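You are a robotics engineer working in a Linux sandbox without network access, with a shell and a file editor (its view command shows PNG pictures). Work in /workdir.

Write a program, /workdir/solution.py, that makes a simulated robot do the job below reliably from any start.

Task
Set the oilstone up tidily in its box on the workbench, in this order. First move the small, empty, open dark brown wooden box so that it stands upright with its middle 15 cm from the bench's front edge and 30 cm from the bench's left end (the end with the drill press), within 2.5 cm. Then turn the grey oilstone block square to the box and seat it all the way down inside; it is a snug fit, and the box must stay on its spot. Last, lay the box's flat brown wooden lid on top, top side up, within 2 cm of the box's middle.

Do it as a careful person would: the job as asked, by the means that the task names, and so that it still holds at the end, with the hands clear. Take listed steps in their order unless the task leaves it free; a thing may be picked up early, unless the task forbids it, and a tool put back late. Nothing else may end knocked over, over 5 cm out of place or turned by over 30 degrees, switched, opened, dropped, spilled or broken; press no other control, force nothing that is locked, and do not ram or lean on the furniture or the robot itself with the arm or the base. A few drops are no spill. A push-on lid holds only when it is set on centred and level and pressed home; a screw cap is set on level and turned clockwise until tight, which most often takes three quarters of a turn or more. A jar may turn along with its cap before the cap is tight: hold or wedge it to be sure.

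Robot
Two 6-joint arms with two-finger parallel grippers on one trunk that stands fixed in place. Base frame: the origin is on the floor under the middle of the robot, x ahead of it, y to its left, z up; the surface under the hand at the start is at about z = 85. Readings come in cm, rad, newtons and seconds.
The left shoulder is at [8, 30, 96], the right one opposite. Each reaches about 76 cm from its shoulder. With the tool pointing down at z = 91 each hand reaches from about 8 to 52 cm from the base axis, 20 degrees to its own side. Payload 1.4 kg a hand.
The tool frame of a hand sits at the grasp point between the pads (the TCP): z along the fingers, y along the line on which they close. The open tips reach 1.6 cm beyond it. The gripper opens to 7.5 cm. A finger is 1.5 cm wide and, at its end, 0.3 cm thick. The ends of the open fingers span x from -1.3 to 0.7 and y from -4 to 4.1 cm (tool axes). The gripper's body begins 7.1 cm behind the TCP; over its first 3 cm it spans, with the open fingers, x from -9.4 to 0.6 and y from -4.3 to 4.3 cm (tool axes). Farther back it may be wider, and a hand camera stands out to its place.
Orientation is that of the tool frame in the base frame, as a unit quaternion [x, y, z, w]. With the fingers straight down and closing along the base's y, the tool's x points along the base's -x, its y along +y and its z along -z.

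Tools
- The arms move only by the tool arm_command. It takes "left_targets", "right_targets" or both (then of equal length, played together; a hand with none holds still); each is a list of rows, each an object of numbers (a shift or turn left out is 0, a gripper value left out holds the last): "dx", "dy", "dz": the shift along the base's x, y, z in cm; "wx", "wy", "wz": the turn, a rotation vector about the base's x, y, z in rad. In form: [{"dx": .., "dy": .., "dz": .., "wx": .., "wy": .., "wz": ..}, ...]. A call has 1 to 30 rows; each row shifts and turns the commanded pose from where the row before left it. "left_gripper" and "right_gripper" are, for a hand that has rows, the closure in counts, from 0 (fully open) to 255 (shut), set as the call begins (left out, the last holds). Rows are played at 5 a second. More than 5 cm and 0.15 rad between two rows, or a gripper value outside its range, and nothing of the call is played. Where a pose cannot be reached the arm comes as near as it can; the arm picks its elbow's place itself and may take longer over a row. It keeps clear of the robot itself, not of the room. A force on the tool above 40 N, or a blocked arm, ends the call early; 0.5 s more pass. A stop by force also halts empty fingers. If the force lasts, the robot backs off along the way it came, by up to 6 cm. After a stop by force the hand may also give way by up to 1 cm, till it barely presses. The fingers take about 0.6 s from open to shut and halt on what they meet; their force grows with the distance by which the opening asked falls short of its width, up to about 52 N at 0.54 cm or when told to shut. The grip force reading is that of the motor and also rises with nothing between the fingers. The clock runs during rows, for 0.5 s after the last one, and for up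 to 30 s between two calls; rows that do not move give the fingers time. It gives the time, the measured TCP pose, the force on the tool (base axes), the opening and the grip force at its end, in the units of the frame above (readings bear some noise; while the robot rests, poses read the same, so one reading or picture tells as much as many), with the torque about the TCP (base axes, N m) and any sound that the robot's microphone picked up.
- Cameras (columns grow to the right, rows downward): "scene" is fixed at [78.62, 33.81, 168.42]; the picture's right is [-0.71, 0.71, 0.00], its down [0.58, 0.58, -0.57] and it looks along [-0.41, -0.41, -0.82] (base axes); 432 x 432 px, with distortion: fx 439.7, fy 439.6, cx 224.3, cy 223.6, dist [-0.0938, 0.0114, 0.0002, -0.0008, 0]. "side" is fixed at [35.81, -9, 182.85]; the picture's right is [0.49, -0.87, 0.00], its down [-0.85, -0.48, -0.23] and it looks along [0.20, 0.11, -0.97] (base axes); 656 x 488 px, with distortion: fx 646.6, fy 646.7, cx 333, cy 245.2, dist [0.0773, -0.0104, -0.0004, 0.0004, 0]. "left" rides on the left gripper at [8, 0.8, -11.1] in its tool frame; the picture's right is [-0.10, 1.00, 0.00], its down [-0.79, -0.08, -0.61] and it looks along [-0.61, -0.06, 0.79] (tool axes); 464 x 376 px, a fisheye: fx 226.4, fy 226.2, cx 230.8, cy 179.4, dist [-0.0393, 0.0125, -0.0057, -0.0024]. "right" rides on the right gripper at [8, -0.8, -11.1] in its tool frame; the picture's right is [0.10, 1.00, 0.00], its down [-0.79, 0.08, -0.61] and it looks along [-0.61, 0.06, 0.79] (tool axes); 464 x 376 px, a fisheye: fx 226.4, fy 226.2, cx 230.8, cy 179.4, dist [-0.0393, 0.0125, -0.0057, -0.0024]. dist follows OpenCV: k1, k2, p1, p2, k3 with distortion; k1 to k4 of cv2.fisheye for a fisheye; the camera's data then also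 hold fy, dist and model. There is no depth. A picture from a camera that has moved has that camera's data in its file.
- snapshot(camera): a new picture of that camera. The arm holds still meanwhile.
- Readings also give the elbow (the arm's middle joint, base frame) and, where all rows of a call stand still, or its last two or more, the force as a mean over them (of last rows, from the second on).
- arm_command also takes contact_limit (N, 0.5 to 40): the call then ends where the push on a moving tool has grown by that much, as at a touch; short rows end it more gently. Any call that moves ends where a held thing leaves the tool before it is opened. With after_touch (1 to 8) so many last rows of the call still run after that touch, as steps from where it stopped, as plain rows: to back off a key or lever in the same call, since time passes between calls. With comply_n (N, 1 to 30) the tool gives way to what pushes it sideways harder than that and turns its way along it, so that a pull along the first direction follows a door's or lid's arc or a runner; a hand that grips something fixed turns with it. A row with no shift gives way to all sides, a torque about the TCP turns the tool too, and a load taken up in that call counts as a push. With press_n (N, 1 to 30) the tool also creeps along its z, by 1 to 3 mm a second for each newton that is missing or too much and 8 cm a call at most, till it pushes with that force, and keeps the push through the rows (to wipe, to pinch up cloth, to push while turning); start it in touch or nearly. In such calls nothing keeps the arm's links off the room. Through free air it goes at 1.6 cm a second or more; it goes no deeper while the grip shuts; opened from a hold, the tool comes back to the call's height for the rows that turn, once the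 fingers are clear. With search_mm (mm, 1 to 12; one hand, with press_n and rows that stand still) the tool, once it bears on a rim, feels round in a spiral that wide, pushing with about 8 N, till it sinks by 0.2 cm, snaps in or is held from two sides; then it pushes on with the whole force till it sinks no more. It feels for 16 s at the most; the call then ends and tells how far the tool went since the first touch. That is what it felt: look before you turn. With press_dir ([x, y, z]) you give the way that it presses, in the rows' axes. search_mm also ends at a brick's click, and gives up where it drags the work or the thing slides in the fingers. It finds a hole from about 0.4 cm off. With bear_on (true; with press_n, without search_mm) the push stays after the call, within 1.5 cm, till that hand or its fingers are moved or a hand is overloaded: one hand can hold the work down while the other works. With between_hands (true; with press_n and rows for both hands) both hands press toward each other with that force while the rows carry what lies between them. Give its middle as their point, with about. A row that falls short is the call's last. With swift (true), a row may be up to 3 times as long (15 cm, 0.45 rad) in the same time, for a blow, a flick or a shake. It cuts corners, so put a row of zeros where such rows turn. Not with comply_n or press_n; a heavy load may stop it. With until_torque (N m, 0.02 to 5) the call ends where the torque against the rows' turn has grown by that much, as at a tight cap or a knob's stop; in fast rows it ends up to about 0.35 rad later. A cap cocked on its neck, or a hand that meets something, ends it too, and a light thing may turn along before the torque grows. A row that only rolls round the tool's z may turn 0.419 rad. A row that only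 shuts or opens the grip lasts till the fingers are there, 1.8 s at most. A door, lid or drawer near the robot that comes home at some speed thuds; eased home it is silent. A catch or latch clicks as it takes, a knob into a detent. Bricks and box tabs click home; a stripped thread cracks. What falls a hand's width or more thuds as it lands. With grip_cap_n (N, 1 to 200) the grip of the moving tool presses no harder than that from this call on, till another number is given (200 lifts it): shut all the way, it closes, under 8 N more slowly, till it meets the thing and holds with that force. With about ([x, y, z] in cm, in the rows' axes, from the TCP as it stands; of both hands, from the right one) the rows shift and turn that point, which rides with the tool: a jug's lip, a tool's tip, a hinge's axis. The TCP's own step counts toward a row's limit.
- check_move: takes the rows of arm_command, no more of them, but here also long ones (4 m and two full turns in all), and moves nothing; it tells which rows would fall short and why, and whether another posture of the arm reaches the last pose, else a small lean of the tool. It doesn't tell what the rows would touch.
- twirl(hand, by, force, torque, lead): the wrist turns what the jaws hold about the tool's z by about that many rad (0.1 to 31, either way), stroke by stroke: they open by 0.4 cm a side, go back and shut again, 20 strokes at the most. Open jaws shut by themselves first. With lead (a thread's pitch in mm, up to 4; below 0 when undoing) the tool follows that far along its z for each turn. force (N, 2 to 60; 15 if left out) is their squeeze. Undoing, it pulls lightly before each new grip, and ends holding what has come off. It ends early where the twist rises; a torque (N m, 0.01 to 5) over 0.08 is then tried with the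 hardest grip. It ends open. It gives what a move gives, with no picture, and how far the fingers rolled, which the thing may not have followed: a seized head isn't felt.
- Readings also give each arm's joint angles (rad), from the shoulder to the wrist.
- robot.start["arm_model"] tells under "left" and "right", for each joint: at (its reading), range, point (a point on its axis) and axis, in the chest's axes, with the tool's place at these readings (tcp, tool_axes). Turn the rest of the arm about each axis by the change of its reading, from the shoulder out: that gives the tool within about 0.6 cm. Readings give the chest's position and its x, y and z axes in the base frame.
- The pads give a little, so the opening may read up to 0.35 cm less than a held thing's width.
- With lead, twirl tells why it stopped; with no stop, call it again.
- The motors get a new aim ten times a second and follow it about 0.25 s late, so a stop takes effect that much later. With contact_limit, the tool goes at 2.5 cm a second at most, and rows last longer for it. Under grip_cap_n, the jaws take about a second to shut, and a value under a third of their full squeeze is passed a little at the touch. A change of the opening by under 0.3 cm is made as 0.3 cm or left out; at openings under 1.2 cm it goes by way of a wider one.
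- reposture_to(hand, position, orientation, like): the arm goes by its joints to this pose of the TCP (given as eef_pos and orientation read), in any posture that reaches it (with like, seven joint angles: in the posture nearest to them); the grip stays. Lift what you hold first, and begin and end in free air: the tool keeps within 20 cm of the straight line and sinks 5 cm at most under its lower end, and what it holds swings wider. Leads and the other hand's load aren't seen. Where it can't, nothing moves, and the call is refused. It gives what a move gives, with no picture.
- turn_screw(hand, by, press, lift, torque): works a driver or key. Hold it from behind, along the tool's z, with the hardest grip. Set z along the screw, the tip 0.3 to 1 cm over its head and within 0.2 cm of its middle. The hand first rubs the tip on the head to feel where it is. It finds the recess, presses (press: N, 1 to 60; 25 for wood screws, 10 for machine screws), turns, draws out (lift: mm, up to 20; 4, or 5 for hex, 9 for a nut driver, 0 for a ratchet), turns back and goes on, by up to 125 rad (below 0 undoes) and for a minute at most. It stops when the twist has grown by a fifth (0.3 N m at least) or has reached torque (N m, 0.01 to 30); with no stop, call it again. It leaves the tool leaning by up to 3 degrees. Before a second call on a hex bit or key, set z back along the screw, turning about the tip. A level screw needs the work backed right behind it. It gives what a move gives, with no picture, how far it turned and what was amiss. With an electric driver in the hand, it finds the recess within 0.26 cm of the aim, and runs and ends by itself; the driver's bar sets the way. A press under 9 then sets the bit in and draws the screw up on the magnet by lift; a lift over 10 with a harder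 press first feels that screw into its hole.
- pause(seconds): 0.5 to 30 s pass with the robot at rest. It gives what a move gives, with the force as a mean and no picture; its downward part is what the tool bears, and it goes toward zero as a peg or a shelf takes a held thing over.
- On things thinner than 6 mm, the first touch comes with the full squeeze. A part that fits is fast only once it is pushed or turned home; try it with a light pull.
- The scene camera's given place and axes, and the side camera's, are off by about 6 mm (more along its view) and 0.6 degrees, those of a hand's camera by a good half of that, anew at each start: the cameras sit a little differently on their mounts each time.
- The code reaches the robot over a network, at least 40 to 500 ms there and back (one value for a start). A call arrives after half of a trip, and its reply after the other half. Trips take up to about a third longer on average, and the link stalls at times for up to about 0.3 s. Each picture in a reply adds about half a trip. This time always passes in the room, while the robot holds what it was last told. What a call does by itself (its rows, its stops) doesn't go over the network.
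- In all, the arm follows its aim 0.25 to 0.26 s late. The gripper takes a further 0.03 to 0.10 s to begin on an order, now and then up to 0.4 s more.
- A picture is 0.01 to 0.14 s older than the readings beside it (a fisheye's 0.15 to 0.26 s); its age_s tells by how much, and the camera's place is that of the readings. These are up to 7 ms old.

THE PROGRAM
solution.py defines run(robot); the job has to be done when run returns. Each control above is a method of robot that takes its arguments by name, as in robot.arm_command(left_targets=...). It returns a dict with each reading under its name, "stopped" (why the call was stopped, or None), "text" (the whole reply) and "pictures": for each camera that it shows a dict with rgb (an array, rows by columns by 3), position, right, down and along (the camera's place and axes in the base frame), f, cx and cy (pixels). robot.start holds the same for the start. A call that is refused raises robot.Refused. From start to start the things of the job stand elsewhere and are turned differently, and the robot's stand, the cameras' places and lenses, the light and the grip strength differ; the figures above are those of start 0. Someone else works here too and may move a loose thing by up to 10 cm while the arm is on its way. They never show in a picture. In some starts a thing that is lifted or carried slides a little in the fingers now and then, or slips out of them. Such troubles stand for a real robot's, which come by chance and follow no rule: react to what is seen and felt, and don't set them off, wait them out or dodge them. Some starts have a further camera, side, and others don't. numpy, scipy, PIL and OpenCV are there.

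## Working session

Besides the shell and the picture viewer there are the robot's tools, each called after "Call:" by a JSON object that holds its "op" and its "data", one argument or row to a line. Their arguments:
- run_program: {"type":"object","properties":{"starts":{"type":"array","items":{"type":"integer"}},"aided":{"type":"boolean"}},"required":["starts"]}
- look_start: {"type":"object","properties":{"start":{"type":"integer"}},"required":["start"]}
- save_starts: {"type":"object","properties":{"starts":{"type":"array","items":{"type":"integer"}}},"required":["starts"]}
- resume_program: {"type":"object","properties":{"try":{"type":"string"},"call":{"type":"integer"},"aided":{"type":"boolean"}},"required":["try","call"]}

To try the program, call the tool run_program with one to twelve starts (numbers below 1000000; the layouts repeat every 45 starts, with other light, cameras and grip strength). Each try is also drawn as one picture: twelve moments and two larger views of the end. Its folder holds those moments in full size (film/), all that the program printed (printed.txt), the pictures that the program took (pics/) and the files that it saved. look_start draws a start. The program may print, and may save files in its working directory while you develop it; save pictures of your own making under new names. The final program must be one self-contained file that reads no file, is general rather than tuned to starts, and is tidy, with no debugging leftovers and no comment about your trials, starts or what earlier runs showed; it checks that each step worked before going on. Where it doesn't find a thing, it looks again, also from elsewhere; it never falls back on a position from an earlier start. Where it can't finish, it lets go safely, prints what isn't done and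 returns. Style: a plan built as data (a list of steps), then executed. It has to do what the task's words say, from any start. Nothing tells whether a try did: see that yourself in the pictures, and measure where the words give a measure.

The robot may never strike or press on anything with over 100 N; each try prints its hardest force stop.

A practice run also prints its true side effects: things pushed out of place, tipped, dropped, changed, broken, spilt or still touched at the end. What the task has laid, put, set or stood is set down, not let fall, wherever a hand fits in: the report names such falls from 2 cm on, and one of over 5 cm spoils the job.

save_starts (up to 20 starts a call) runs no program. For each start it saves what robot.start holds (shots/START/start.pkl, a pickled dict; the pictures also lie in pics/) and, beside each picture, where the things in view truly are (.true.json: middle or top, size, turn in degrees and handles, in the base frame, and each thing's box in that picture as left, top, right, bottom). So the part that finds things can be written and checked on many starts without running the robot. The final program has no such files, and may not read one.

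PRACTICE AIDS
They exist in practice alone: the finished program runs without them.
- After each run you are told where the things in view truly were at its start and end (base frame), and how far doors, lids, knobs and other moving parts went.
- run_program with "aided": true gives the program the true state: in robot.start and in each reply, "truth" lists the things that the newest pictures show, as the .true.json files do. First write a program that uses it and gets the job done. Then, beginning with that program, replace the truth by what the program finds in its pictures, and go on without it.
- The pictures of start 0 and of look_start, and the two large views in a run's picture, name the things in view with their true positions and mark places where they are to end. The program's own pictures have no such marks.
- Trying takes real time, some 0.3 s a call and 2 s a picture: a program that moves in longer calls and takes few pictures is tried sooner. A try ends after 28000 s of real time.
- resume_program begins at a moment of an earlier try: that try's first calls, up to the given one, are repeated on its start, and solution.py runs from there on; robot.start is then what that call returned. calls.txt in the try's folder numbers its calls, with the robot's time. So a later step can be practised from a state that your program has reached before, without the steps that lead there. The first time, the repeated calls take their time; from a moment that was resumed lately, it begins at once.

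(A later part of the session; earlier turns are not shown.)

```bash
cd /workdir && cat src/g_bench.py src/h_job.py
```

```text
# ---------------------------------------------------------------- what is where

Report = namedtuple("Report", "camera weight parts front corner")
Sighting = namedtuple("Sighting", "report score xy yaw")
LOOSE = {"box": ("stone", "lid"), "filled": ("lid",), "closed": ()}
WITH = {"stone": "filled", "lid": "closed"}
SEAT = {"stone": WALL, "lid": RIM}


class Bench:
    """The bench's front left corner, and the parts as last seen: the box (empty, filled or closed) and loose ones."""

    def __init__(self):
        self.box_kind, self.next_kind, self.parts = "box", None, {}
        self.corner = self.inward = None
        self.biases, self.not_seen = {}, []

    @property
    def box(self):
        return self.parts[self.box_kind]

    @property
    def kinds(self):
        return (self.box_kind, *LOOSE[self.box_kind])

    @property
    def spot(self):
        return self.point(FROM_FRONT, FROM_LEFT)

    def point(self, from_front, from_left):
        return self.corner + from_front * self.inward + from_left * self.inward[::-1] * (1, -1)

    def others(self, *kinds):
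        return [(kind, pose) for kind, pose in self.parts.items() if kind not in kinds]

    def becomes(self, box_kind):
        box, self.box_kind, self.next_kind = self.box, box_kind, None
        self.parts = {kind: pose for kind, pose in self.parts.items() if kind in LOOSE[box_kind]} | {box_kind: box}

    def report(self, camera, view):
        """What one picture shows. A hand's camera counts for little, as its pose is known less well."""
        overhead = Overhead(view)
        weight, spread = (0.1, spread_of(2, 1.5, 3 * DEG, 10 * DEG)) if camera in HANDS else (
            1.0, spread_of(2, 0.15, 0.5 * DEG, 10 * DEG))
        front = overhead.front_edge() if self.corner is None else None
        corner = None if front is None else overhead.corner(*front)
        kinds = self.kinds + ((self.next_kind,) if self.next_kind else ())
        parts = [(kind, fit.pose, fit.score * self._trust(kind, fit.pose))
                 for kind, fit in overhead.candidates(kinds, spread)]
        return Report(camera, weight, parts, front, corner)

    def _trust(self, kind, pose):
        """Less for each time that a hand has looked for that kind of part there in vain."""
        return 0.8 ** sum(kind == sought and distance(pose.xy, xy) < 2.5 for sought, xy in self.not_seen)

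    def update(self, reports, witnesses):
        """Merge the reports and tell what is missing. The corner is found once so many witnesses agree on it."""
        if support(best_supported(reports, self.next_kind)) > support(best_supported(reports, self.box_kind)):
            self.becomes(self.next_kind)
        found = {}
        for kind in self.kinds:
            sightings = best_supported(reports, kind, [pose.xy for pose in found.values()])
            if sightings:
                found[kind] = self._merge(kind, sightings)
        self.parts.update(found)
        if self.corner is None:
            self._settle_corner(reports, witnesses)
        missing = [kind for kind in self.kinds if kind not in found] + ["bench's corner"] * (self.corner is None)
        self.next_kind = self.next_kind if missing else None
        return missing

    def _mean(self, places):
        """The mean of places, each paired with its report, less what each camera is known to be off by."""
        return np.average([xy - self.biases.get(report.camera, 0) for report, xy in places], 0,
                          [report.weight for report, _ in places])

    def _merge(self, kind, sightings):
        fixed = {seen.report.camera: seen.xy for seen in sightings if seen.report.camera not in HANDS}
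        if kind == self.box_kind and len(fixed) > 1:
            self.biases = {camera: xy - np.mean(list(fixed.values()), 0) for camera, xy in fixed.items()}
        xy, known = self._mean([(seen.report, seen.xy) for seen in sightings]), self.parts.get(kind)
        yaw = max(sightings, key=lambda seen: seen.report.weight * seen.score).yaw
        if known and distance(known.xy, xy) < 3.5 and abs(wrap(yaw - known.yaw, np.pi / 2)) < 10 * DEG:
            yaw = known.yaw + wrap(yaw - known.yaw, np.pi / 2)
        return Pose.flat(*xy, yaw)

    def _settle_corner(self, reports, witnesses):
        corners = [(report, report.corner) for report in reports if report.corner is not None]
        groups = [[(report, xy) for report, xy in corners if distance(xy, centre) < 4] for _, centre in corners]
        agreed = max(groups, key=len, default=[])
        if len(agreed) >= witnesses:
            fronts = [report for report in reports if report.front is not None]
            fronts = [report for report in fronts if abs((report.front[0] - agreed[0][1]) @ report.front[1]) < 4]
            inward = sum(report.weight * report.front[1] for report in fronts)
            self.inward, corner = inward / np.linalg.norm(inward), self._mean(agreed)
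            front = self._mean([(report, report.front[0]) for report in fronts])
            self.corner = corner + self.inward * ((front - corner) @ self.inward)


def support(sightings):
    return sum(seen.report.weight * seen.score for seen in sightings)


def best_supported(reports, kind, taken=()):
    """The sightings, one a report, of the place not yet taken where the reports most agree on that kind of part."""
    sightings = [Sighting(report, score, pose.xy, pose.yaw) for report in reports for seen, pose, score in report.parts
                 if seen == kind and all(distance(pose.xy, xy) > 4 for xy in taken)]
    sightings.sort(key=lambda seen: seen.score)
    groups = [{id(seen.report): seen for seen in sightings if distance(seen.xy, centre.xy) < 3.5}.values()
              for centre in sightings]
    return list(max(groups, key=support, default=[]))


def looks_like(overhead, kind, pose):
    """Whether a top at this pose has the stone's grey or the lid's brown, as the case may be."""
    return (overhead.top_tints(kind, pose)[2] < -0.125) == (kind == "stone")


def sits_right(kind, pose, box):
    inside = box.inverse() @ pose
    aside, height = np.linalg.norm(inside.xy), inside.p[2] - SEAT[kind]
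    if kind == "stone":
        return aside < 0.5 and abs(height) < 0.35 and inside.lean < 7 * DEG
    return aside < 1.3 and abs(height - 0.2) < 0.7 and inside.lean < 10 * DEG


def is_seated(view, kind, box):
    """Whether a hand's camera sees the stone or the lid in its seat, with the box seen at this pose."""
    view = view.covered(covers_of("box", box))
    seat = box @ Pose(SEAT[kind] * UP)
    fit = search(view, WIRES[kind], [(seat, spread_of(0.1 if kind == "stone" else 0.5, 0.3, 2 * DEG, 3 * DEG))], 0.6)
    return fit.score > 0.5 and sits_right(kind, fit.pose, box) and looks_like(Overhead(view), kind, fit.pose)


def can_rest(kind, pose, box):
    """Whether a part at this pose touches the bench or the box without sinking into either."""
    edges, box_edges = (at.apply(WIRES[name].points.reshape(-1, 3)) for name, at in ((kind, pose), ("box", box)))
    gap = min(edges[:, 2].min() - BENCH_Z, room_around(box_edges, [(kind, pose)]).min())
    return -0.45 < gap < 0.7


def part_near(views, kind, box):
    """The pose of the stone or the lid, lying anyhow in, on or next to the box, that all views agree on, or None."""
    wire, views = WIRES[kind], [view.covered(covers_of("box", box)) for view in views]
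    leans = [np.zeros(3)] + [lean * DEG * rotation(way * np.pi / 4 * UP)[0] for lean in (14, 28) for way in range(8)]
    turns = [box.spun(yaw * DEG).R @ rotation(lean) for yaw in range(0, 180, 15) for lean in leans]
    rim, underside, found = box.p + RIM * UP, Pose(-SIZE[kind][2] / 2 * UP), []
    for view, far in product(views, np.arange(-4.5, 4.6, 1.5)):
        middle = rim + far * (rim - view.pose.p) / distance(rim, view.pose.p)
        guesses = [(Pose(middle, turn) @ underside, spread_of(1, 1, 8 * DEG, 8 * DEG)) for turn in turns]
        for fit in best_fits(view, wire, guesses, 5.5, keep=5):
            if fit.score > 0.45:
                scores = []
                for other in views * 2:
                    fit = refine(other, wire, fit.pose, fit.spread + spread_of(0.15, 0.15, 1.5 * DEG, 1.5 * DEG))
                    scores.append(fit.score)
                found += [(np.mean(scores[len(views):]), fit.pose)] * bool(can_rest(kind, fit.pose, box))
    overhead = Overhead(views[0])
    found = [(score, pose) for score, pose in found if score > 0.55 and looks_like(overhead, kind, pose)]
    return max(found, key=lambda item: item[0], default=(0, None))[1]


# ---------------------------------------------------------------- the job

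Check = namedtuple("Check", "kind arm")
EASY = 9.0
LOOKOUTS = [(0, Pose((42, 36, BENCH_Z + 14), tool_axes(0, 0))),
            (0, Pose((40, 20, BENCH_Z + 18), tool_axes(0, 25 * DEG))),
            (1, Pose((40, -22, BENCH_Z + 18), tool_axes(0, 25 * DEG))),
            (1, Pose((40, -8, BENCH_Z + 16), tool_axes(30 * DEG, 25 * DEG)))]


class Job:
    def __init__(self, robot):
        self.robot, self.bench = robot, Bench()
        self.arms = [Arm(robot, hand) for hand in HANDS]
        self.cameras = [name for name in ("scene", "side") if name in robot.start["pictures"]]
        self.check, self.refuge, self.placings = None, None, 0

    # looking

    def survey(self):
        """Find everything with the fixed cameras, and look from the hands for what they miss."""
        for arm in self.arms:
            arm.park()
        reports = [self.bench.report(name, View(self.robot.snapshot(camera=name)["pictures"][name]))
                   for name in self.cameras]
        for index, lookout in LOOKOUTS:
            if not self.bench.update(reports, witnesses=2):
                return
            arm = self.arms[index]
            self.approach(arm, lookout)
            reports.append(self.bench.report(arm.hand, arm.look()))
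        missing = self.bench.update(reports, witnesses=1)
        if missing:
            raise Setback("not found: " + ", ".join(missing))

    def find(self, arm, kind):
        bench = self.bench
        view = arm.look().covered(covers_of(bench.box_kind, bench.box) if kind != bench.box_kind else [])
        pose = arm.sight(view, kind, bench.parts[kind])
        if pose is None:
            bench.not_seen.append((kind, bench.parts[kind].xy))
            arm.mishaps.append(arm.pose)
            raise Setback(f"the {kind} is not where it was")
        bench.parts[kind] = pose

    def check_box(self):
        """See where the stone or the lid has ended up after it was near the box. If it lies askew, take it away."""
        (kind, arm), bench, views = self.check, self.bench, []
        heading = np.arctan2(*(bench.box.xy - arm.base[:2])[::-1])
        for turn in (0, 30 * DEG, -30 * DEG):
            above = Pose(bench.box.p + 10 * UP, tool_axes(heading + turn, 35 * DEG))
            self.approach(arm, arm.within_reach(short_of(above, 2, 0), 2.5))
            view = arm.look()
            box = arm.locate(view, WITH[kind], bench.box)
            if box and is_seated(view, kind, box):
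                self.check = None
                bench.becomes(WITH[kind])
                return
            views += [view] if arm.sight(view, "walls", bench.box) else []
        pose = part_near(views, kind, bench.box) if len(views) > 1 else None
        if pose and not sits_right(kind, pose, bench.box) and (pose.p[2] > BENCH_Z + 0.7 or pose.lean > 12 * DEG):
            bench.parts[kind] = pose
            self.transfer(kind, self.put_aside(kind, lambda place: 0))
        else:
            bench.next_kind = WITH[kind]
        self.check = None

    # handling

    def approach(self, arm, tool):
        for other in self.arms:
            if other is not arm:
                other.park()
        if distance(arm.pose.xy, tool.xy) > 4:
            arm.rise(10)
        arm.go(tool, stride=2.8, within=1.0)

    def pick(self, kind, move):
        arm, grip, parts = move.arm, move.grip, self.bench.parts
        self.approach(arm, short_of(parts[kind] @ grip, *HOVER))
        self.find(arm, kind)
        for back, up, within in ((2, 4, 0.6), (1, 2.2, 0.4)):
            arm.go(short_of(parts[kind] @ grip, back, up), within=within)
            self.find(arm, kind)
        arm.go(parts[kind] @ grip, stride=0.6, within=0.22)
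        arm.shut()
        short, long, _ = SIZE[kind]
        if not short - 0.5 < arm.opening < long + 0.3:
            raise Setback(f"the fingers have missed the {kind}")
        askew = parts[kind].p[2] > BENCH_Z
        if (arm.opening < short + 0.1) != (abs(grip.R[0, 1]) > 0.5):
            parts[kind] = parts[kind].spun(np.pi / 2)
            if not askew:
                raise Setback(f"the {kind} lies the other way round")
        arm.hold(kind, parts[kind])
        self.refuge = move.target if askew else parts[kind]
        arm.go(short_of(arm.pose, 0.5, 2.5), within=0.7)
        arm.look()

    def carry(self, arm, target):
        """Take the held part over to a pose, no higher than the parts on the way call for."""
        kind, start, grip = arm.held.kind, arm.load, arm.held.pose.inverse()
        others, legs = self.bench.others(kind), int(np.ceil(distance(start.p, target.p) / 8))
        line = [start.toward(target, share) for share in np.linspace(0, 1, 4 * legs + 1)]
        for height in np.arange(2.4, 4.5, 0.4):
            path = [at.raised(BENCH_Z + height - at.p[2]) for at in line]
            if all(min(room_for_part(kind, at, others), room_for_hand(at @ grip, others)) > 1.0 for at in path):
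                break
        if path[0].p[2] > start.p[2] + 0.5:
            arm.bring(path[0], within=0.5)
        for pose in path[4:-1:4] + [target]:
            arm.bring(pose, stride=1.6)

    def set_down(self, arm, place):
        kind = arm.held.kind
        self.carry(arm, short_of_by(arm, place, 1.0, 2.4))
        arm.look()
        arm.bring(short_of_by(arm, place, 0.3, 1.0), within=0.3)
        arm.lower_onto()
        self.bench.parts[kind] = Pose.flat(*arm.load.xy, arm.load.yaw)
        self.withdraw(arm)

    def withdraw(self, arm):
        arm.relax()
        arm.open()
        arm.go(short_of(arm.pose, 0.5, 3), within=1.0)
        arm.go(short_of(arm.pose, 2.5, 3.5), stride=2.0)

    def transfer(self, kind, move):
        if move.arm is None:
            raise Setback(f"the {kind} is out of reach")
        self.pick(kind, move)
        self.set_down(move.arm, move.target)

    def put_aside(self, kind, onward):
        """The best move of a part to a free place. The function onward tells how awkward it is to go on from there."""
        bench, others = self.bench, self.bench.others(kind)
        keep_free = others + [("box", Pose.flat(*bench.spot, 0))] * (kind != bench.box_kind)
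        places = [Pose.flat(*bench.point(depth, along), 0) for depth in (6.5, 13) for along in np.arange(12, 62, 6)]
        places = [place for place in places if room_for_part(kind, place, keep_free) > 3]
        places.sort(key=lambda place: distance(place.xy, bench.spot) + distance(place.xy, bench.parts[kind].xy)
                    + 1.5 * (place.xy @ bench.inward) + 0.5 * abs(place.p[1]))
        poses = [place.spun(yaw) for place in places[:5] for yaw in np.arange(0, 180, 22.5) * DEG]
        costs = [onward(pose) for pose in poses]
        targets = [(cost, way) for cost, pose in zip(costs, poses) for way in both_ways(pose)]
        return best_move(self.arms, kind, bench.parts[kind], others, targets, others)

    def fetch(self, kind):
        """Bring the stone or the lid next to the box, where it does not hide it, and find the box. Gives the arm.

        If one hand cannot both take the part and fit it, the part is only moved to a handier place.
        """
        bench, others = self.bench, self.bench.others(kind, self.bench.box_kind)
        move = way_into(self.arms, kind, bench.parts[kind], bench.box, others)
        if move.cost > EASY:
            relay = self.put_aside(kind, lambda pose: way_into(self.arms, kind, pose, bench.box, others).cost)
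            if relay.cost + 3 < move.cost or move.arm is None:
                return self.transfer(kind, relay)
        self.pick(kind, move)
        arm, grip = move.arm, move.arm.held.pose.inverse()
        box = min(both_ways(bench.box), key=lambda way: abs(wrap(way.yaw - move.target.yaw)))
        bench.parts[bench.box_kind] = box
        self.check, ahead = Check(kind, arm), forward_of(box @ grip)
        stops = [box.moved(3.4 * UP + side * np.cross(UP, ahead) - back * ahead)
                 for side, back in product((7.5, -7.5), (0, 1.5, 3))]
        self.carry(arm, min(stops, key=lambda stop: min(effort(arm, stop @ grip, others), 20)
                            + 0.5 * distance(stop.p, arm.load.p) + 2 * distance(stop.p, box.p)))
        self.find(arm, bench.box_kind)
        if arm.load.p[2] < BENCH_Z + 3.8:
            arm.go(arm.pose.raised(BENCH_Z + 4.1 - arm.load.p[2]), within=0.4)
        return arm

    def put_back(self, arm):
        arm.relax()
        if arm.load.p[2] < BENCH_Z + 3.5 and distance(arm.load.xy, self.refuge.xy) > 2:
            arm.go(arm.pose.raised(BENCH_Z + 3.7 - arm.load.p[2]), within=0.5)
        self.set_down(arm, self.refuge)

    def let_go(self):
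        """After a setback, put back what a hand still holds, or else set it down on the spot, and open the hand."""
        for arm in self.arms:
            for action in (self.put_back, Arm.lower_onto):
                with suppress(Setback):
                    if arm.held:
                        action(arm)
            if arm.opening < OPENING - 0.3:
                self.withdraw(arm)

    def give_up(self):
        for action in [self.let_go] + [arm.park for arm in self.arms]:
            with suppress(Setback, self.robot.Refused):
                action()

    # the steps

    def box_is_placed(self):
        tolerance = {"box": 1.0 + 0.2 * min(self.placings, 4), "filled": 1.8, "closed": 2.1}[self.bench.box_kind]
        return distance(self.bench.box.xy, self.bench.spot) < tolerance

    def place_box(self):
        """Put the box on its spot, turned so that the stone and the lid will be easy to fit."""
        bench, kind = self.bench, self.bench.box_kind
        others, targets = bench.others(kind), []
        for yaw in np.arange(0, 180, 10) * DEG:
            box = Pose.flat(*bench.spot, yaw)
            if room_for_part(kind, box, others) > 1.0:
                later = [way_into(self.arms, part, pose, box, []).cost for part, pose in others]
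                targets += [(np.minimum(later, EASY + 3).sum(), way) for way in both_ways(box)]
        if not targets:
            nearest = min(others, key=lambda other: distance(other[1].xy, bench.spot))[0]
            return self.transfer(nearest, self.put_aside(nearest, lambda pose: 0))
        least = min(cost for cost, _ in targets)
        targets = [(cost - least, way) for cost, way in targets]
        move = best_move(self.arms, kind, bench.box, others, targets, others)
        if move.cost > EASY:
            relay = self.put_aside(kind, lambda pose: best_move(self.arms, kind, pose, others, targets, others).cost)
            if relay.cost + 3 < move.cost:
                return self.transfer(kind, relay)
        self.transfer(kind, move)
        self.placings += 1

    def stone_is_seated(self):
        return self.bench.box_kind != "box"

    def seat_stone(self):
        """Dip one corner of the stone into the box and push it into the box's corner, which squares the two."""
        arm, bench = self.fetch("stone"), self.bench
        if not arm:
            return
        corner = far_corner(arm.base, bench.box)
        for beyond, height, within in ((-1.5, 1.2, 0.5), (-0.7, 0.5, 0.25)):
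            arm.bring(leaning("stone", bench.box, corner, beyond, height, ENTRY_LEAN), within=within)
            self.find(arm, "box")
        arm.bring(leaning("stone", bench.box, corner, -0.5, -0.4, ENTRY_LEAN), stride=0.4, within=0.2)
        for beyond, height, lean in ((0.4, -0.5, ENTRY_LEAN), (0.45, -1.2, 7 * DEG), (0.4, -1.1, 0)):
            arm.bring(leaning("stone", bench.box, corner, beyond, height, lean), stride=0.35)
        if arm.load.p[2] > BENCH_Z + RIM - 0.6:
            raise Setback("the stone has caught on the rim")
        arm.bring(short_of_by(arm, Pose.flat(*bench.spot, bench.box.yaw), 0.3, RIM - 1.1), stride=0.4)
        arm.lower_onto(BENCH_Z + RIM - TIP_HEIGHT["stone"])
        bench.parts["box"] = Pose.flat(*arm.load.xy, arm.load.yaw)
        self.withdraw(arm)

    def lid_is_on(self):
        return self.bench.box_kind == "closed"

    def lay_lid(self):
        """Centre the hollow lid just over the stone by sight, and let it down with its near edge first."""
        arm, bench = self.fetch("lid"), self.bench
        if not arm:
            return
        near = np.round(-forward_of(bench.box @ arm.held.pose.inverse()) @ bench.box.R)
        arm.bring(short_of_by(arm, bench.box, 0.6, 4.2), within=0.4)
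        for _ in range(6):
            self.find(arm, "filled")
            hover = leaning("lid", bench.box, near, 0.15, 0.65, 3 * DEG)
            if size_of(arm.load.way_to(hover) * (1, 1, 0.4, 1, 1, 1), 4) < 0.13:
                break
            arm.bring(hover, stride=0.4)
        arm.lower_onto(BENCH_Z + RIM + 0.2)
        self.withdraw(arm)


def short_of_by(arm, place, back, up):
    """A pose for the held part that is so far above a place and short of it, as the hand faces."""
    return place.moved(up * UP - back * forward_of(place @ arm.held.pose.inverse()))


Step = namedtuple("Step", "name is_done do")
PLAN = [
    Step("put the box on its spot", Job.box_is_placed, Job.place_box),
    Step("seat the stone in the box", Job.stone_is_seated, Job.seat_stone),
    Step("lay the lid on top", Job.lid_is_on, Job.lay_lid),
]
ROUNDS = 16


def run(robot):
    """Each round looks at the bench afresh and carries out the first step of the plan that is not seen to be done."""
    job, undone = Job(robot), PLAN
    for rounds_left in reversed(range(ROUNDS)):
        try:
            job.let_go()
            if job.check:
                job.check_box()
            job.survey()
            undone = [step for step in PLAN if not step.is_done(job)]
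            if not undone:
                print("The oilstone is set up in its box.")
                return
            if rounds_left:
                undone[0].do(job)
        except (Setback, robot.Refused) as trouble:
            print("Setback:", trouble)
    job.give_up()
    print("Not done:", "; ".join(step.name for step in undone))
```

```bash
cd /workdir && cat dev/z_dev.py && cat ev.py && cat nt.sh && cat edit.py && ls runs && cat mock.py | head -150
```

```text
# ================= DEV ONLY
import pickle, time, os, traceback
np.set_printoptions(precision=2, suppress=True, linewidth=200)
LOG, NOTE, EV = [], [], []
TN = {'box': 'oilstone box', 'filled': 'oilstone box', 'closed': 'oilstone box', 'stone': 'oilstone', 'lid': 'oilstone box lid'}
TRUTH = {}
def note(*a):
    NOTE.append(f'[{len(LOG) - 1}] ' + ' '.join(str(x) for x in a))
def tr_str():
    return ' '.join(f"{k}:{TRUTH[TN[k]]['centre']},{TRUTH[TN[k]]['yaw']:.0f},t{TRUTH[TN[k]].get('tilt')}" for k in ('box', 'stone', 'lid') if TN[k] in TRUTH)
def ps(p):
    return f'{p.p} y{p.yaw / DEG:.1f} l{p.lean / DEG:.1f}'
class Proxy:
    def __init__(s, robot, old=None, upto=0):
        s.r, s.old, s.upto = robot, old, upto
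        s.start = old[0][2] if old else robot.start
        s.Refused = robot.Refused
        LOG.append(('start', {}, s.start)); s._t(s.start)
    def _t(s, r):
        for t in r.get('truth') or []:
            if 'centre' in t: TRUTH[t['name']] = t
    def __getattr__(s, name):
        def call(**k):
            if s.old and len(LOG) <= s.upto:
                n, kk, r = s.old[len(LOG)]
                assert n == name, (len(LOG), n, name)
            else:
                r = getattr(s.r, name)(**k)
            LOG.append((name, k, r)); s._t(r); s.t0 = time.process_time()
            if name == 'arm_command':
                h = 'left' if 'left_targets' in k else 'right'
                rows = k[h + '_targets']; tot = np.array([sum(x.get(c, 0) for x in rows[2 if len(rows) > 3 else 0:]) for c in ('dx', 'dy', 'dz', 'wx', 'wy', 'wz')])
                note('  cmd', h[0], tot[:3], (tot[3:] / DEG).round(1), k.get(h + '_gripper', ''), '->', r[h + '_eef_pos'], 'F', r[h + '_contact_force'], 'op', r[h + '_opening'], r['stopped'] or '', 't', r['clock'])
            elif name == 'snapshot':
                note('  snap', k['camera'], tr_str() if r.get('truth') else '')
            return r
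        return call
def hook(owner, name, after=None, before=None):
    f = owner[name] if isinstance(owner, dict) else getattr(owner, name)
    def g(*a, **k):
        if before: before(*a, **k)
        r = f(*a, **k)
        if after: after(r, *a, **k)
        return r
    if isinstance(owner, dict): owner[name] = g
    else: setattr(owner, name, g)
LAST = {}
def _a_search(r, view, wire, *a, **k):
    LAST['fit'] = r; LAST['wire'] = wire
hook(globals(), 'search', _a_search); hook(globals(), 'refine', _a_search)
def _a_bf(r, *a, **k): LAST['fits'] = r
hook(globals(), 'best_fits', _a_bf)
def _a_locate(r, arm, view, kind, believed):
    LAST['fit'] = max(LAST['fits'], key=lambda f: (r is not None and f.pose is r, f.score))
hook(Arm, 'locate', _a_locate)
def _b_sight(arm, view, *a, **k): LAST['vp'] = view.pose; LAST['cov'] = list(view.covers)
def _a_sight(r, arm, view, kind, believed, *a, **k):
    f = LAST['fit']
    note('SIGHT', arm.hand, kind, f'sc {f.score:.2f} d', f.pose.p - believed.p, 'rot', (rotvec(f.pose.R @ believed.R.T) / DEG).round(1), 'off', arm.offset, 'slant', (rotvec(arm.slant) / DEG).round(1))
    EV.append((len(LOG) - 1, kind, (LAST['vp'].p, LAST['vp'].R), (f.pose.p, f.pose.R), f.score, [((p.p, p.R), tuple(s)) for p, s in LAST['cov']]))
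hook(Arm, 'sight', _a_sight, _b_sight)
NEAR = []
def _b_near(views, kind, box): NEAR.append((len(LOG) - 1, kind, [((v.pose.p, v.pose.R), [((p.p, p.R), tuple(s)) for p, s in v.covers], v.rgb.sum()) for v in views], (box.p, box.R))); LAST['t'] = time.process_time()
def _a_near(r, views, kind, box):
    note('NEAR', kind, 'None' if r is None else f'{ps(r)} mid {r.apply([0, 0, SIZE[kind][2] / 2])} ok {sits_right(kind, r, box)}', f"cpu {time.process_time() - LAST['t']:.1f}")
hook(globals(), 'part_near', _a_near, _b_near)
def _b_seated(view, kind, box): LAST['boxsc'] = LAST['fit'].score
def _a_seated(r, view, kind, box):
    f = LAST['fit']; note('SEATED', kind, r, f"whole {LAST['boxsc']:.2f} part {f.score:.2f}", ps(box.inverse() @ f.pose), 'tint', Overhead(view).top_tints(kind, f.pose))
    EV.append((len(LOG) - 1, kind, (view.pose.p, view.pose.R), (f.pose.p, f.pose.R), f.score, [((p.p, p.R), tuple(s)) for p, s in view.covers + covers_of('box', box)]))
hook(globals(), 'is_seated', _a_seated, _b_seated)
def _a_report(r, bench, camera, view):
    note('REPORT', camera, 'front', None if r.front is None else np.ravel(r.front), 'corner', r.corner, *[f'{k} {p.xy.round(1)} {p.yaw / DEG:.0f} {sc:.2f};' for k, p, sc in r.parts])
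hook(Bench, 'report', _a_report)
def _b_lower(arm, level=BENCH_Z): note('LOWER gap', round(arm.load.p[2] - level, 2)); LAST['z'] = arm.pose.p.copy()
def _a_lower(r, arm, *a): note('LOWERED', arm.pose.p - LAST['z'], 'load', ps(arm.load))
hook(Arm, 'lower_onto', _a_lower, _b_lower)
def _b_load(arm, view): LAST['held'] = arm.held.pose
def _a_load(r, arm, view):
    f = LAST['fit']; o = LAST['held']
    note('LOAD', arm.held.kind, f'sc {f.score:.2f} d', arm.held.pose.p - o.p, 'rot', (rotvec(arm.held.pose.R @ o.R.T) / DEG).round(1), 'at', ps(arm.load))
    EV.append((len(LOG) - 1, arm.held.kind, (view.pose.p, view.pose.R), (f.pose.p, f.pose.R), f.score, [((p.p, p.R), tuple(s)) for p, s in view.covers]))
hook(Arm, '_follow_load', _a_load, _b_load)
def _b_pick(job, kind, move):
    tool = job.bench.parts[kind] @ move.grip
    note('PICK', kind, move.arm.hand, f'cost {move.cost:.1f} tilt {180 - tool.lean / DEG:.0f} twist {move.arm.twist(tool) / DEG:.0f} slack {move.arm.slack(tool):.1f} -> twist {move.arm.twist(move.target @ move.grip) / DEG:.0f} slack {move.arm.slack(move.target @ move.grip):.1f}', ps(move.target))
hook(Job, 'pick', None, _b_pick)
def _a_survey(r, job, *a, **k):
    note('SURVEY spot', job.bench.spot, *[f'{k}: {ps(p)}' for k, p in job.bench.parts.items()])
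hook(Job, 'survey', _a_survey)
def _a_go(r, arm, target, *a, **k):
    if k.get('within'): note('   miss', target.p - arm.pose.p, (rotvec(target.R @ arm.pose.R.T) / DEG).round(1))
hook(Arm, 'go', _a_go)
def _sb_init(s, *a):
    Exception.__init__(s, *a); note('SETBACK', *a)
Setback.__init__ = _sb_init
_run = run
def run(robot):
    old, upto = None, 0
    if RESUME:
        best = []
        for f, n in RESUME:
            log = pickle.load(open('/workdir/runs/' + f + '/log.pkl', 'rb'))['log']
            best.append((sum(distance(log[n][2][h + '_eef_pos'], robot.start[h + '_eef_pos']) for h in HANDS), f, n, log))
        d, f, upto, old = min(best, key=lambda b: b[0]); print('resumes', f, upto, round(d, 2))
    try:
        _run(Proxy(robot, old, upto))
    except Exception:
        note(traceback.format_exc()); print(traceback.format_exc()[-400:])
    finally:
        pickle.dump({'log': LOG, 'ev': EV, 'near': NEAR}, open('log.pkl', 'wb'))
        open('notes.txt', 'w').write('\n'.join(NOTE) + '\n')
        print('calls', len(LOG))
# ev.py run_folder call call ... : overlay of logged fits
import sys,pickle,glob
from dbg import *
exec(''.join(open(f).read() for f in sorted(glob.glob('src/[a-f]_*.py'))))
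D=pickle.load(open(sys.argv[1]+'/log.pkl','rb')); L=D['log']
calls=[int(a) for a in sys.argv[2:] if a.isdigit()] or [i for i,l in enumerate(L) if l[0]=='snapshot' and l[1]['camera'] in HANDS]
raw='raw' in sys.argv; ims=[]
for c in calls:
    pic=L[c][2]['pictures'][L[c][1]['camera']]; v=View(pic); evs=[e for e in D['ev'] if e[0]==c]; items=[]; cen=(230,230)
    if evs: v.pose=Pose(*evs[0][2])
    im=None
    for e in evs:
        items.append((WIRES[e[1]],Pose(*e[3]),{'stone':(0,255,0),'lid':(255,255,0)}.get(e[1],(0,200,255))))
    if evs:
        v.covers=[(Pose(*p),Solid(*s)) for p,s in evs[0][5]]; cen=np.mean([v.project(p.p+[0,0,1.3])[0] for _,p,_ in items],0)
    else: cen=(230,170)
    ims.append(overlay(v,[] if raw else items,centre=cen,size=(210,170),zoom=2 if len(calls)>6 else 3,text=f'{c} '+' '.join(f'{e[1]} {e[4]:.2f}' for e in evs)))
sheet(ims,'v/a.png',cols=3 if len(calls)>4 else 2)
#!/bin/bash
# nt.sh run from to : compact notes
awk -v a=${2:-0} -v b=${3:-9999} '{n=substr($1,2)+0; if(n>=a&&n<=b) print}' runs/$1/notes.txt | sed -E 's/ F \[[^]]*\]//; s/ t [0-9.]+$//; s/  +/ /g; s/\[ /[/g; s/ \]/]/g; s/, /,/g' | cut -c1-170
def sub(f,a,b):
    f='src/'+f+'.py' if '/' not in f and '.' not in f else f
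    s=open(f).read()
    assert s.count(a)==1,(f,a,s.count(a))
    open(f,'w').write(s.replace(a,b))
def between(f,a,b,new):
    f='src/'+f+'.py' if '/' not in f and '.' not in f else f
    s=open(f).read()
    assert s.count(a)==1,(f,a,s.count(a))
    i=s.index(a); j=len(s) if b is None else s.index(b,i)
    open(f,'w').write(s[:i]+new+s[j:])
003_start0
004_start1
004_start2
004_start3
005_start6
006_start12
006_start7
007_start0
007_start1
007_start2
007_start3
007_start4
007_start5
009_start10
009_start13
009_start24
009_start28
009_start4
009_start8
010_start13
010_start24
010_start4
010_start8
011_start11
011_start15
011_start17
011_start24
011_start4
011_start9
012_start0
012_start1
012_start2
012_start3
012_start5
012_start6
012_start7
012_start8
013_start5
014_start6
015_start5
016_start5
017_start3
018_start1
019_start5
020_start3
021_start1
022_start6
023_start10
023_start12
023_start13
023_start14
023_start16
023_start18
mock_beside
mock_blind
mock_boxmoved
mock_filledmoved
mock_gone
mock_lidlean
mock_lidoff
mock_noside
mock_perch
mock_perch2
mock_plain
# crude stand-in for the simulator: ideal arms, flat-shaded pictures; only for smoke tests of the program's flow
import sys,os,copy,importlib.util,numpy as np,cv2
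from util import *
from kin import Kin,IDX,Rot
spec=importlib.util.spec_from_file_location('solution','/workdir/solution.py'); S=importlib.util.module_from_spec(spec); spec.loader.exec_module(S)
Pose=S.Pose; DEG=S.DEG
COL={'box':(70,52,44),'stone':(125,120,105),'lid':(105,85,72),'finger':(35,35,35)}
class Mock:
    class Refused(Exception): pass
    def __init__(s,i,opt):
        s.opt=opt; st=load(i); T=truth(i); s.s0=st; t=T['workbench left end_top']['top']; s.corner=(t[0]-13,t[1]+22)
        s.P={k:Pose.flat(*T[n]['centre'][:2],T[n]['yaw']*DEG) for k,n in (('box','oilstone box'),('stone','oilstone'),('lid','oilstone box lid'))}
        s.k={h:Kin(st['arm_model'][h],np.array(st['chest position'])) for h in S.HANDS}; s.q={h:s.k[h].at.copy() for h in S.HANDS}
        s.tool={h:Pose(st[h+'_eef_pos'],Rot.from_quat(st[h+'_orientation']).as_matrix()) for h in S.HANDS}; s.aim=dict(s.tool)
        s.mount={h:s.tool[h].inverse()@S.View(st['pictures'][h]).pose for h in S.HANDS}; s.op={h:7.5 for h in S.HANDS}; s.held={}; s.n=0; s.rays={}
        s.start=copy.copy(st); s.start['pictures']={c:s.pic(c) for c in st['pictures'] if c not in opt.get('no',())}
    def boxes(s):
        for k,p in s.P.items():
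            for so in S.WIRES[k].solids: yield k,p,-so.offsets[3:],so.offsets[:3]
    def pic(s,c):
        pic=dict(s.s0['pictures'][c])
        if c in S.HANDS:
            p=s.tool[c]@s.mount[c]; pic.update(position=list(p.p),right=list(p.R[:,0]),down=list(p.R[:,1]),along=list(p.R[:,2]))
        v=S.View(pic); H,W=v.rgb.shape[:2]
        if c not in s.rays:
            uv=np.stack(np.meshgrid(np.arange(W),np.arange(H)),-1).reshape(-1,1,2).astype(float); K=np.array([[v.focal[0],0,v.centre[0]],[0,v.focal[1],v.centre[1]],[0,0,1]])
            xy=(cv2.fisheye.undistortPoints(uv,K,v.dist) if v.fisheye else cv2.undistortPoints(uv,K,v.dist)).reshape(-1,2); s.rays[c]=np.c_[np.clip(xy,-50,50),np.ones(len(xy))]
        d=s.rays[c]@v.pose.R.T; o=v.pose.p; t=(85-o[2])/np.minimum(d[:,2],-1e-6); g=o+t[:,None]*d
        on=(g[:,0]>s.corner[0])&(g[:,1]<s.corner[1])&(g[:,0]<120); im=np.where(on[:,None],(190.,145,85),(80.,75,62)); t=np.where(on,t,1e9)
        if c in s.opt.get('blind',()): on[:]=False
        for k,p,lo,hi in s.boxes():
            if (c,k) in s.opt.get('hide',()): continue
            oo=(o-p.p)@p.R; dd=d@p.R+1e-12; a,b=(lo-oo)/dd,(hi-oo)/dd; tn=np.minimum(a,b); t0=tn.max(1); hit=(t0<np.maximum(a,b).min(1))&(t0>0)&(t0<t)
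            im[hit]=np.array(COL[k])*np.array([.55,.7,1.])[tn[hit].argmax(1)][:,None]; t[hit]=t0[hit]
        pic['rgb']=np.clip(cv2.GaussianBlur(im.reshape(H,W,3),(0,0),.8)+np.random.randn(H,W,3)*1.5,0,255).astype(np.uint8)
        if c in s.opt.get('blind',()): pic['rgb'][:]=60
        return pic
    def snapshot(s,camera): return {'pictures':{camera:s.pic(camera)},'stopped':None}
    def rest(s,k,p):
        b=s.P['box']; d=S.distance(p.xy,b.xy)
        if k=='stone' and d<0.9: return 85.5
        if k!='box' and d<3.2: return 87.7
        return 85.
    def drop(s,h):
        k,rel=s.held.pop(h); p=s.P[k]; z=s.rest(k,p)
        s.P[k]=s.P['box'].raised(.5) if z==85.5 else Pose.flat(*p.xy,p.yaw,z)
    def arm_command(s,**kw):
        h='left' if 'left_targets' in kw else 'right'; rows=kw[h+'_targets']; s.n+=1; stopped=None
        if not 1<=len(rows)<=30: raise s.Refused('rows')
        for r in rows:
            m=np.array([r[c] for c in('dx','dy','dz','wx','wy','wz')])
            if np.linalg.norm(m[:3])>5 or np.linalg.norm(m[3:])>.15: raise s.Refused('row too long')
        g=kw.get(h+'_gripper')
        if g==0:
            s.op[h]=7.5
            if h in s.held: s.drop(h)
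        if g==255:
            s.op[h]=0
            for k,p in sorted(s.P.items(),key=lambda kp:-kp[1].p[2]):
                rel=s.tool[h].inverse()@p
                if np.linalg.norm(rel.apply((0,0,S.SIZE[k][2]/2)))<3.2 and not (k=='stone' and p.p[2]==85.5):
                    s.op[h]=S.SIZE[k][int(np.argmax(np.abs(rel.R[1])))]-.08; s.held[h]=(k,rel); break
        for r in rows: s.aim[h]=s.aim[h].moved([r['dx'],r['dy'],r['dz']],[r['wx'],r['wy'],r['wz']])
        t=s.aim[h]; qa=s.k[h].ik(t.p,t.R,s.q[h],n=200)[0]; q=np.clip(s.q[h],qa-S.JOINT_PLAY,qa+S.JOINT_PLAY); t=Pose(*s.k[h].fk(q))
        if h in s.held:
            k,rel=s.held[h]; p=t@rel; z=s.rest(k,p); z=86.35 if z==85.5 else z
            if p.p[2]<z and s.P[k].p[2]>z-.3: t=t.raised(z-p.p[2]); q=s.k[h].ik(t.p,t.R,q,n=200)[0]
            old=s.P[k]; s.P[k]=t@rel
            if k=='box' and s.P['stone'].p[2]>85.4:
                for o in ('stone','lid'):
                    if S.distance(s.P[o].xy,old.xy)<2: s.P[o]=s.P[k]@old.inverse()@s.P[o]
        s.q[h],s.tool[h]=q,t
        f=s.opt.get('fault')
        if f and f(s,h): stopped='the held thing left the tool'; s.op[h]=0; s.aim[h]=t
        r={'stopped':stopped,'clock':s.n}
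        for a in S.HANDS: r.update({a+'_eef_pos':list(s.tool[a].p.round(2)),a+'_orientation':Rot.from_matrix(s.tool[a].R).as_quat(),a+'_joint angles':np.insert(s.q[a],2,0),a+'_opening':s.op[a],a+'_contact_force':0})
        return r
def once(cond,act):
    done=[]
    def f(s,h):
        if not done and cond(s,h): done.append(1); return act(s,h)
    return f
def near(k,d): return lambda s,h: h in s.held and s.held[h][0]==k and S.distance(s.P[k].xy,s.P['box'].xy)<d
def put(k,rel):
    def a(s,h): s.held.pop(h); s.P[k]=s.P['box']@rel; return True
    return a
def shift(k,v):
    def a(s,h):
        for o in s.P:
            if o!=k and S.distance(s.P[o].xy,s.P[k].xy)<1: s.P[o]=s.P[o].moved(v)
        s.P[k]=s.P[k].moved(v)
    return a
holding=lambda k: lambda s,h: h in s.held and s.held[h][0]==k
CASES={'plain':{},'noside':{'no':('side',)},'blind':{'blind':('side',),'hide':[('scene','lid')]},'gone':{'hide':[(c,'lid') for c in('scene','side','left','right')]},
 'perch':{'fault':once(near('stone',3),put('stone',Pose((.3,0,1.7),S.rotation((0,-24*DEG,0)))))},
 'perch2':{'fault':once(near('stone',3),put('stone',Pose((0,.3,1.7),S.rotation((24*DEG,0,0)))))},
 'beside':{'fault':once(near('stone',8),put('stone',Pose((6.5,1,0),S.rotation((0,0,.2)))))},
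 'lidoff':{'fault':once(near('lid',3),put('lid',Pose((1.8,.5,3.1),S.rotation((0,0,.2)))))},
 'lidlean':{'fault':once(near('lid',3),put('lid',Pose((0,5.4,1.4),S.rotation((-27*DEG,0,0)))))},
 'boxmoved':{'fault':once(holding('stone'),shift('box',(-3,-6,0)))},'filledmoved':{'fault':once(holding('lid'),shift('box',(-3,5,0)))}}
if __name__=='__main__':
    cv2.setNumThreads(1); i=int(sys.argv[1])
    for case in sys.argv[2:]:
        os.makedirs(f'/workdir/runs/mock_{case}',exist_ok=True); os.chdir('/workdir'); m=Mock(i,CASES[case]); os.chdir(f'/workdir/runs/mock_{case}')
        for l in ('LOG','NOTE','EV','NEAR'): getattr(S,l,[]).clear()
        print('==',case); S.run(m); print({k:(p.p-(m.corner[0]+15,m.corner[1]-30,85)).round(1).tolist() for k,p in m.P.items()})
```

```bash
cd /workdir && ./nt.sh 023_start13 85 135 | cut -c1-220
```

```text
[85] cmd l [-0.33 0.04 -1.73] [0.7 1.6 -0.6] -> [57.06,8.77,95.69] op 7.46 
[85] miss [2.43 -0.74 0.28] [0.5 -0.2 -0.2]
[86] snap left box:[60.1,8.4,86.3],-21,t0 stone:[60.2,8.2,88.9],164,t32 lid:[62.4,-16.2,85.5],177,t0
[86] SEATED stone False whole 0.52 part 0.30 [-0.08 -0.17 1.5] y0.1 l3.7 tint [-0.73 -0.42 -0.14]
[86] SIGHT left walls sc 0.81 d [-0.2 0.21 -0.51] rot [-0. 0.4 -0.4] off [-0.66 1.65 -0.49] slant [-3.1 -5.2 0.]
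[87] cmd l [-1.7 0.06 -0.24] [3.2 -1.2 29.6] -> [55.61,8.71,96.68] op 7.46 
[88] cmd l [-0.24 0.13 -1.19] [0.4 1.6 -0.5] -> [55.43,9.0,95.51] op 7.46 
[88] miss [1.96 -1.03 -0.02] [0.2 0.1 -0.3]
[89] snap left box:[60.1,8.4,86.3],-21,t0 stone:[60.2,8.2,88.9],164,t32 lid:[62.4,-16.2,85.5],177,t0
[89] SEATED stone False whole 0.58 part 0.29 [0.08 -0.11 0.54] y-1.1 l1.9 tint [-0.66 -0.47 -0.16]
[89] SIGHT left walls sc 0.72 d [0.04 0.34 0.24] rot [-0.1 -0.7 -0.5] off [-0.59 1.28 -0.66] slant [-3. -4.6 0.]
[90] cmd l [1.29 1.59 0.13] [-4.8 2.7 -60.1] -> [56.61,10.72,96.5] op 7.46 
[90] miss [1.39 -0.59 -0.84] [0.7 0.6 -0.4]
[91] snap left box:[60.1,8.4,86.3],-21,t0 stone:[60.2,8.2,88.9],164,t32 lid:[62.4,-16.2,85.5],177,t0
[91] SIGHT left walls sc 0.61 d [0.13 -0.31 -0.18] rot [0.5 1.1 -0.9] off [-0.92 1.7 -0.6] slant [-3.5 -5.6 0.]
[91] NEAR stone [60.19 9.71 88.08] y160.8 l25.8 mid [60.37 9.17 89.25] ok False cpu 9.8
[91] PICK stone left cost 18.7 tilt 38 twist 1 slack 2.1 -> twist 5 slack 19.6 [52.03 15.05 85.] y157.5 l0.0
[92] cmd l [-2.23 -1.05 2.94] [20.8 -10.3 26.2] -> [54.15,9.59,100.3] op 7.46 
[93] cmd l [-0.18 0.1 0.22] [-0.2 0.1 -0.2] -> [54.04,9.7,100.33] op 7.46 
[93] SETBACK the left hand does not get where it should
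[94] cmd l [3.16 -0.52 -4.73] [-18.5 6. 3.3] -> [57.33,9.13,95.4] op 7.46 
[94] miss [2.28 -0.93 0.2] [-0. -0.4 0.5]
[95] snap left box:[60.1,8.4,86.3],-21,t0 stone:[60.2,8.2,88.9],164,t32 lid:[62.4,-16.2,85.5],177,t0
[95] SEATED stone False whole 0.52 part 0.23 [-0.07 -0.19 1.18] y-4.9 l2.7 tint [-0.73 -0.41 -0.15]
[95] SIGHT left walls sc 0.78 d [-0.19 0.13 -0.01] rot [-0.8 -0. -0.8] off [-0.72 1.43 -0.56] slant [-2.8 -5.6 0.]
[96] cmd l [-2. -0.17 0.05] [2.3 -1.8 30.2] -> [55.44,9.0,96.5] op 7.46 
[96] miss [2.01 -0.82 -0.94] [0.4 1.2 -0.2]
[97] snap left box:[60.1,8.4,86.3],-21,t0 stone:[60.2,8.2,88.9],164,t32 lid:[62.4,-16.2,85.5],177,t0
[97] SEATED stone False whole 0.57 part 0.30 [0.11 -0.18 0.43] y-1.7 l2.2 tint [-0.56 -0.49 -0.17]
[97] SIGHT left walls sc 0.74 d [0. -0.11 -0.02] rot [0.5 -0.6 -0.4] off [-0.62 1.63 -0.49] slant [-3.2 -5. 0.]
[98] cmd l [1.01 1.41 -0.97] [-4.1 3.5 -60.] -> [56.44,10.37,96.02] op 7.46 
[98] miss [1.59 -0.59 -0.53] [-0.1 0.5 -0.4]
[99] snap left box:[60.1,8.4,86.3],-21,t0 stone:[60.2,8.2,88.9],164,t32 lid:[62.4,-16.2,85.5],177,t0
[99] SIGHT left walls sc 0.61 d [0.12 0.08 0.02] rot [-0.1 -0.1 -1.2] off [-0.72 1.53 -0.5] slant [-3.1 -4.9 0.]
[99] NEAR stone [60.31 9.62 87.97] y161.1 l26.4 mid [60.5 9.08 89.13] ok False cpu 10.1
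[99] PICK stone right cost 30.8 tilt 72 twist 40 slack 1.4 -> twist 5 slack 9.3 [58.45 -2.98 85.] y112.5 l0.0
[100] cmd l [-35.49 22.61 3.97] [14.2 27.1 49.] -> [21.5,33.23,100.28] op 7.46 
[100] miss [-0.5 -0.22 -0.28] [-1. 0.5 -0.2]
[101] cmd r [38.13 36.71 -1.71] [55.8 -48.7 54.3] -> [60.2,3.73,98.93] op 7.5 
[101] miss [-0.71 0.02 -0.14] [0.2 0.9 0.2]
[102] snap right box:[60.1,8.4,86.3],-21,t0 stone:[60.2,8.2,88.9],164,t32 lid:[62.4,-16.2,85.5],177,t0
[102] SIGHT right stone sc 0.62 d [0.57 -0.33 0.27] rot [2.5 0.4 2.] off [-0.83 0.74 -0.09] slant [-2.2 -1.3 -0.2]
[103] cmd r [0.79 1.25 -4.04] [2.8 1.3 2.1] -> [60.81,4.83,94.21] op 7.5 
[104] cmd r [0.14 0.08 0.66] [0.4 -1.2 0.2] -> [61.19,5.05,96.02] op 7.5 
[105] cmd r [-0.24 -0.14 -1.15] [-0.9 1.6 -0.4] -> [60.83,4.85,94.54] op 7.5 
[105] miss [0.12 0.06 0.33] [0.3 -0.6 -0.2]
[106] snap right box:[60.1,8.4,86.3],-21,t0 stone:[60.2,8.2,88.9],164,t32 lid:[62.4,-16.2,85.5],177,t0
[106] SIGHT right stone sc 0.70 d [-0.37 0.51 -0.] rot [0.8 -0.2 -1.] off [-0.37 0.34 -0.01] slant [-3.1 -0.8 0.2]
[107] cmd r [-0.05 1.5 -1.52] [1.2 -0.8 -1.2] -> [60.64,6.46,92.64] op 7.5 
[108] cmd r [0.07 -0.17 0.35] [0.2 -0.8 -0.2] -> [60.74,6.06,92.42] op 7.5 
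[109] cmd r [-0.03 0.23 0.57] [0.2 -0.1 0.2] -> [60.59,6.25,92.93] op 7.5 
[109] miss [0.12 0.04 0.06] [0.1 -0.1 0.3]
[110] snap right box:[60.1,8.4,86.3],-21,t0 stone:[60.2,8.2,88.9],164,t32 lid:[62.4,-16.2,85.5],177,t0
[110] SIGHT right stone sc 0.70 d [-0.1 0.05 0.23] rot [0.2 0.1 -0.7] off [-0.25 0.31 -0.22] slant [-3.4 -0.6 0.3]
[111] cmd r [0.28 1.13 -1.94] [0.4 0.1 -0.5] -> [61.03,7.33,91.94] op 7.5 
[112] cmd r [-0.19 -0.05 -0.93] [-0.3 1. -0.1] -> [61.3,7.32,92.03] op 7.5 
[113] cmd r [-0.46 -0.04 -1.02] [-1.1 1.2 0.7] -> [61.13,7.37,91.97] op 7.5 
[114] cmd r [-0.29 -0.09 -0.96] [-1. 1.2 0.1] -> [60.95,7.5,91.75] op 7.5 
[114] miss [-0.11 -0.22 -0.74] [0. 1.6 -0.3]
[115] cmd r [0. 0. 0.] [0. 0. 0.] 255 -> [60.96,7.5,91.73] op 0.0 
[115] SETBACK the fingers have missed the stone
[116] cmd r [0.49 0.05 2.09] [1.2 -2.8 0.] -> [61.0,7.38,91.92] op 0.0 
[117] cmd r [0. 0. 0.] [0. 0. 0.] 0 -> [60.95,7.38,91.91] op 7.5 
[118] cmd r [-0.13 -0.48 3.] [0. 0. 0.] -> [60.53,6.83,93.67] op 7.5 
[119] cmd r [0.29 0.07 1.24] [0.7 -1.5 0.1] -> [60.89,6.83,96.0] op 7.5 
[119] miss [-0.07 0.07 -1.09] [-0.3 0.7 -0.1]
[120] cmd r [-0.62 -2.42 3.5] [-0. 0. -0.] -> [60.06,4.16,98.35] op 7.5 
[121] cmd r [-39.06 -37.15 1.65] [-59.2 52.1 -53.7] -> [21.39,-32.98,100.56] op 7.5 
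[121] miss [-0.39 -0.01 -0.56] [0. 0.3 -0.3]
[122] cmd l [37.19 -23.34 -5.28] [-7.2 -34. -20.8] -> [58.7,10.12,94.94] op 7.46 
[122] miss [-0.01 -0.23 0.06] [0.2 -0.4 -0.2]
[123] snap left box:[60.1,8.4,86.3],-21,t0 stone:[60.2,8.2,88.9],164,t32 lid:[62.4,-16.2,85.5],177,t0
[123] SEATED stone False whole 0.50 part 0.10 [0.03 -0.02 0.27] y3.4 l0.9 tint [-0.64 -0.43 -0.14]
[123] SIGHT left walls sc 0.75 d [-0.39 -1.1 0.13] rot [4.1 4.9 0.5] off [-0.44 1.79 -0.47] slant [-4.1 -4.9 0.]
[124] cmd l [-3.4 -1.47 0.46] [5.6 3.5 29.7] -> [55.07,8.59,95.94] op 7.46 
[124] miss [2.1 -0.77 -0.47] [0.1 -0.5 0.5]
[125] snap left box:[60.1,8.4,86.3],-21,t0 stone:[60.2,8.2,88.9],164,t32 lid:[62.4,-16.2,85.5],177,t0
[125] SEATED stone False whole 0.58 part 0.29 [0.1 -0.14 0.5] y-1.7 l2.0 tint [-0.61 -0.48 -0.17]
[125] SIGHT left walls sc 0.73 d [0.1 0.03 0.2] rot [-0.6 -0.1 -0.4] off [-0.52 1.65 -0.65] slant [-3.5 -4.8 -0.]
[126] cmd l [1.42 1.71 -0.31] [-5.6 3.3 -59.3] -> [56.58,10.3,95.66] op 7.46 
[126] miss [1.36 -0.54 -0.01] [-0.6 0.3 -0.2]
[127] snap left box:[60.1,8.4,86.3],-21,t0 stone:[60.2,8.2,88.9],164,t32 lid:[62.4,-16.2,85.5],177,t0
[127] SIGHT left walls sc 0.61 d [0.12 0.04 0.05] rot [-0.7 0.4 -1.6] off [-0.72 1.5 -0.7] slant [-2.9 -5.2 -0.1]
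[127] NEAR stone [60.25 9.62 88.] y161.1 l26.4 mid [60.44 9.08 89.16] ok False cpu 9.4
[127] PICK stone right cost 30.3 tilt 72 twist 40 slack 1.5 -> twist 5 slack 9.3 [58.45 -2.98 85.] y112.5 l0.0
[128] cmd l [-35.62 22.7 4.27] [13.7 26.8 49.2] -> [21.28,33.35,100.28] op 7.46 
[128] miss [-0.28 -0.34 -0.28] [-0.8 0.2 -0.]
[129] cmd r [38.03 36.72 -1.74] [56.1 -49.8 53.7] -> [60.07,3.4,98.88] op 7.5 
[129] miss [-0.65 0.34 -0.06] [0.4 0.7 -0.3]
[130] snap right box:[60.1,8.4,86.3],-21,t0 stone:[60.2,8.2,88.9],164,t32 lid:[62.4,-16.2,85.5],177,t0
[130] SIGHT right stone sc 0.60 d [0.66 -0.26 0.25] rot [2.7 0.5 1.9] off [-0.93 0.71 -0.03] slant [-2.4 -1.3 -0.2]
[131] cmd r [0.94 1.6 -4.03] [3.2 1.3 1.6] -> [60.69,5.21,94.0] op 7.5 
[132] cmd r [0.28 -0.28 0.84] [0.8 -1.6 -0.3] -> [60.93,4.97,93.93] op 7.5 
[133] cmd r [0.04 -0.04 0.91] [-0.1 -0.8 0.1] -> [61.01,4.76,95.1] op 7.5 
[133] miss [-0.04 0.17 -0.26] [0.1 0.2 0.]
[134] snap right box:[60.1,8.4,86.3],-21,t0 stone:[60.2,8.2,88.9],164,t32 lid:[62.4,-16.2,85.5],177,t0
[134] SIGHT right stone sc 0.70 d [-0.17 0.17 0.] rot [0.6 -0.2 -1.5] off [-0.63 0.63 0.03] slant [-3.1 -0.6 0.3]
[135] cmd r [-0.07 1.3 -2.09] [0.6 0.1 -1.6] -> [60.66,6.01,93.07] op 7.5 
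[135] miss [0.23 -0.02 -0.08] [0.1 -0.5 -0.1]
```

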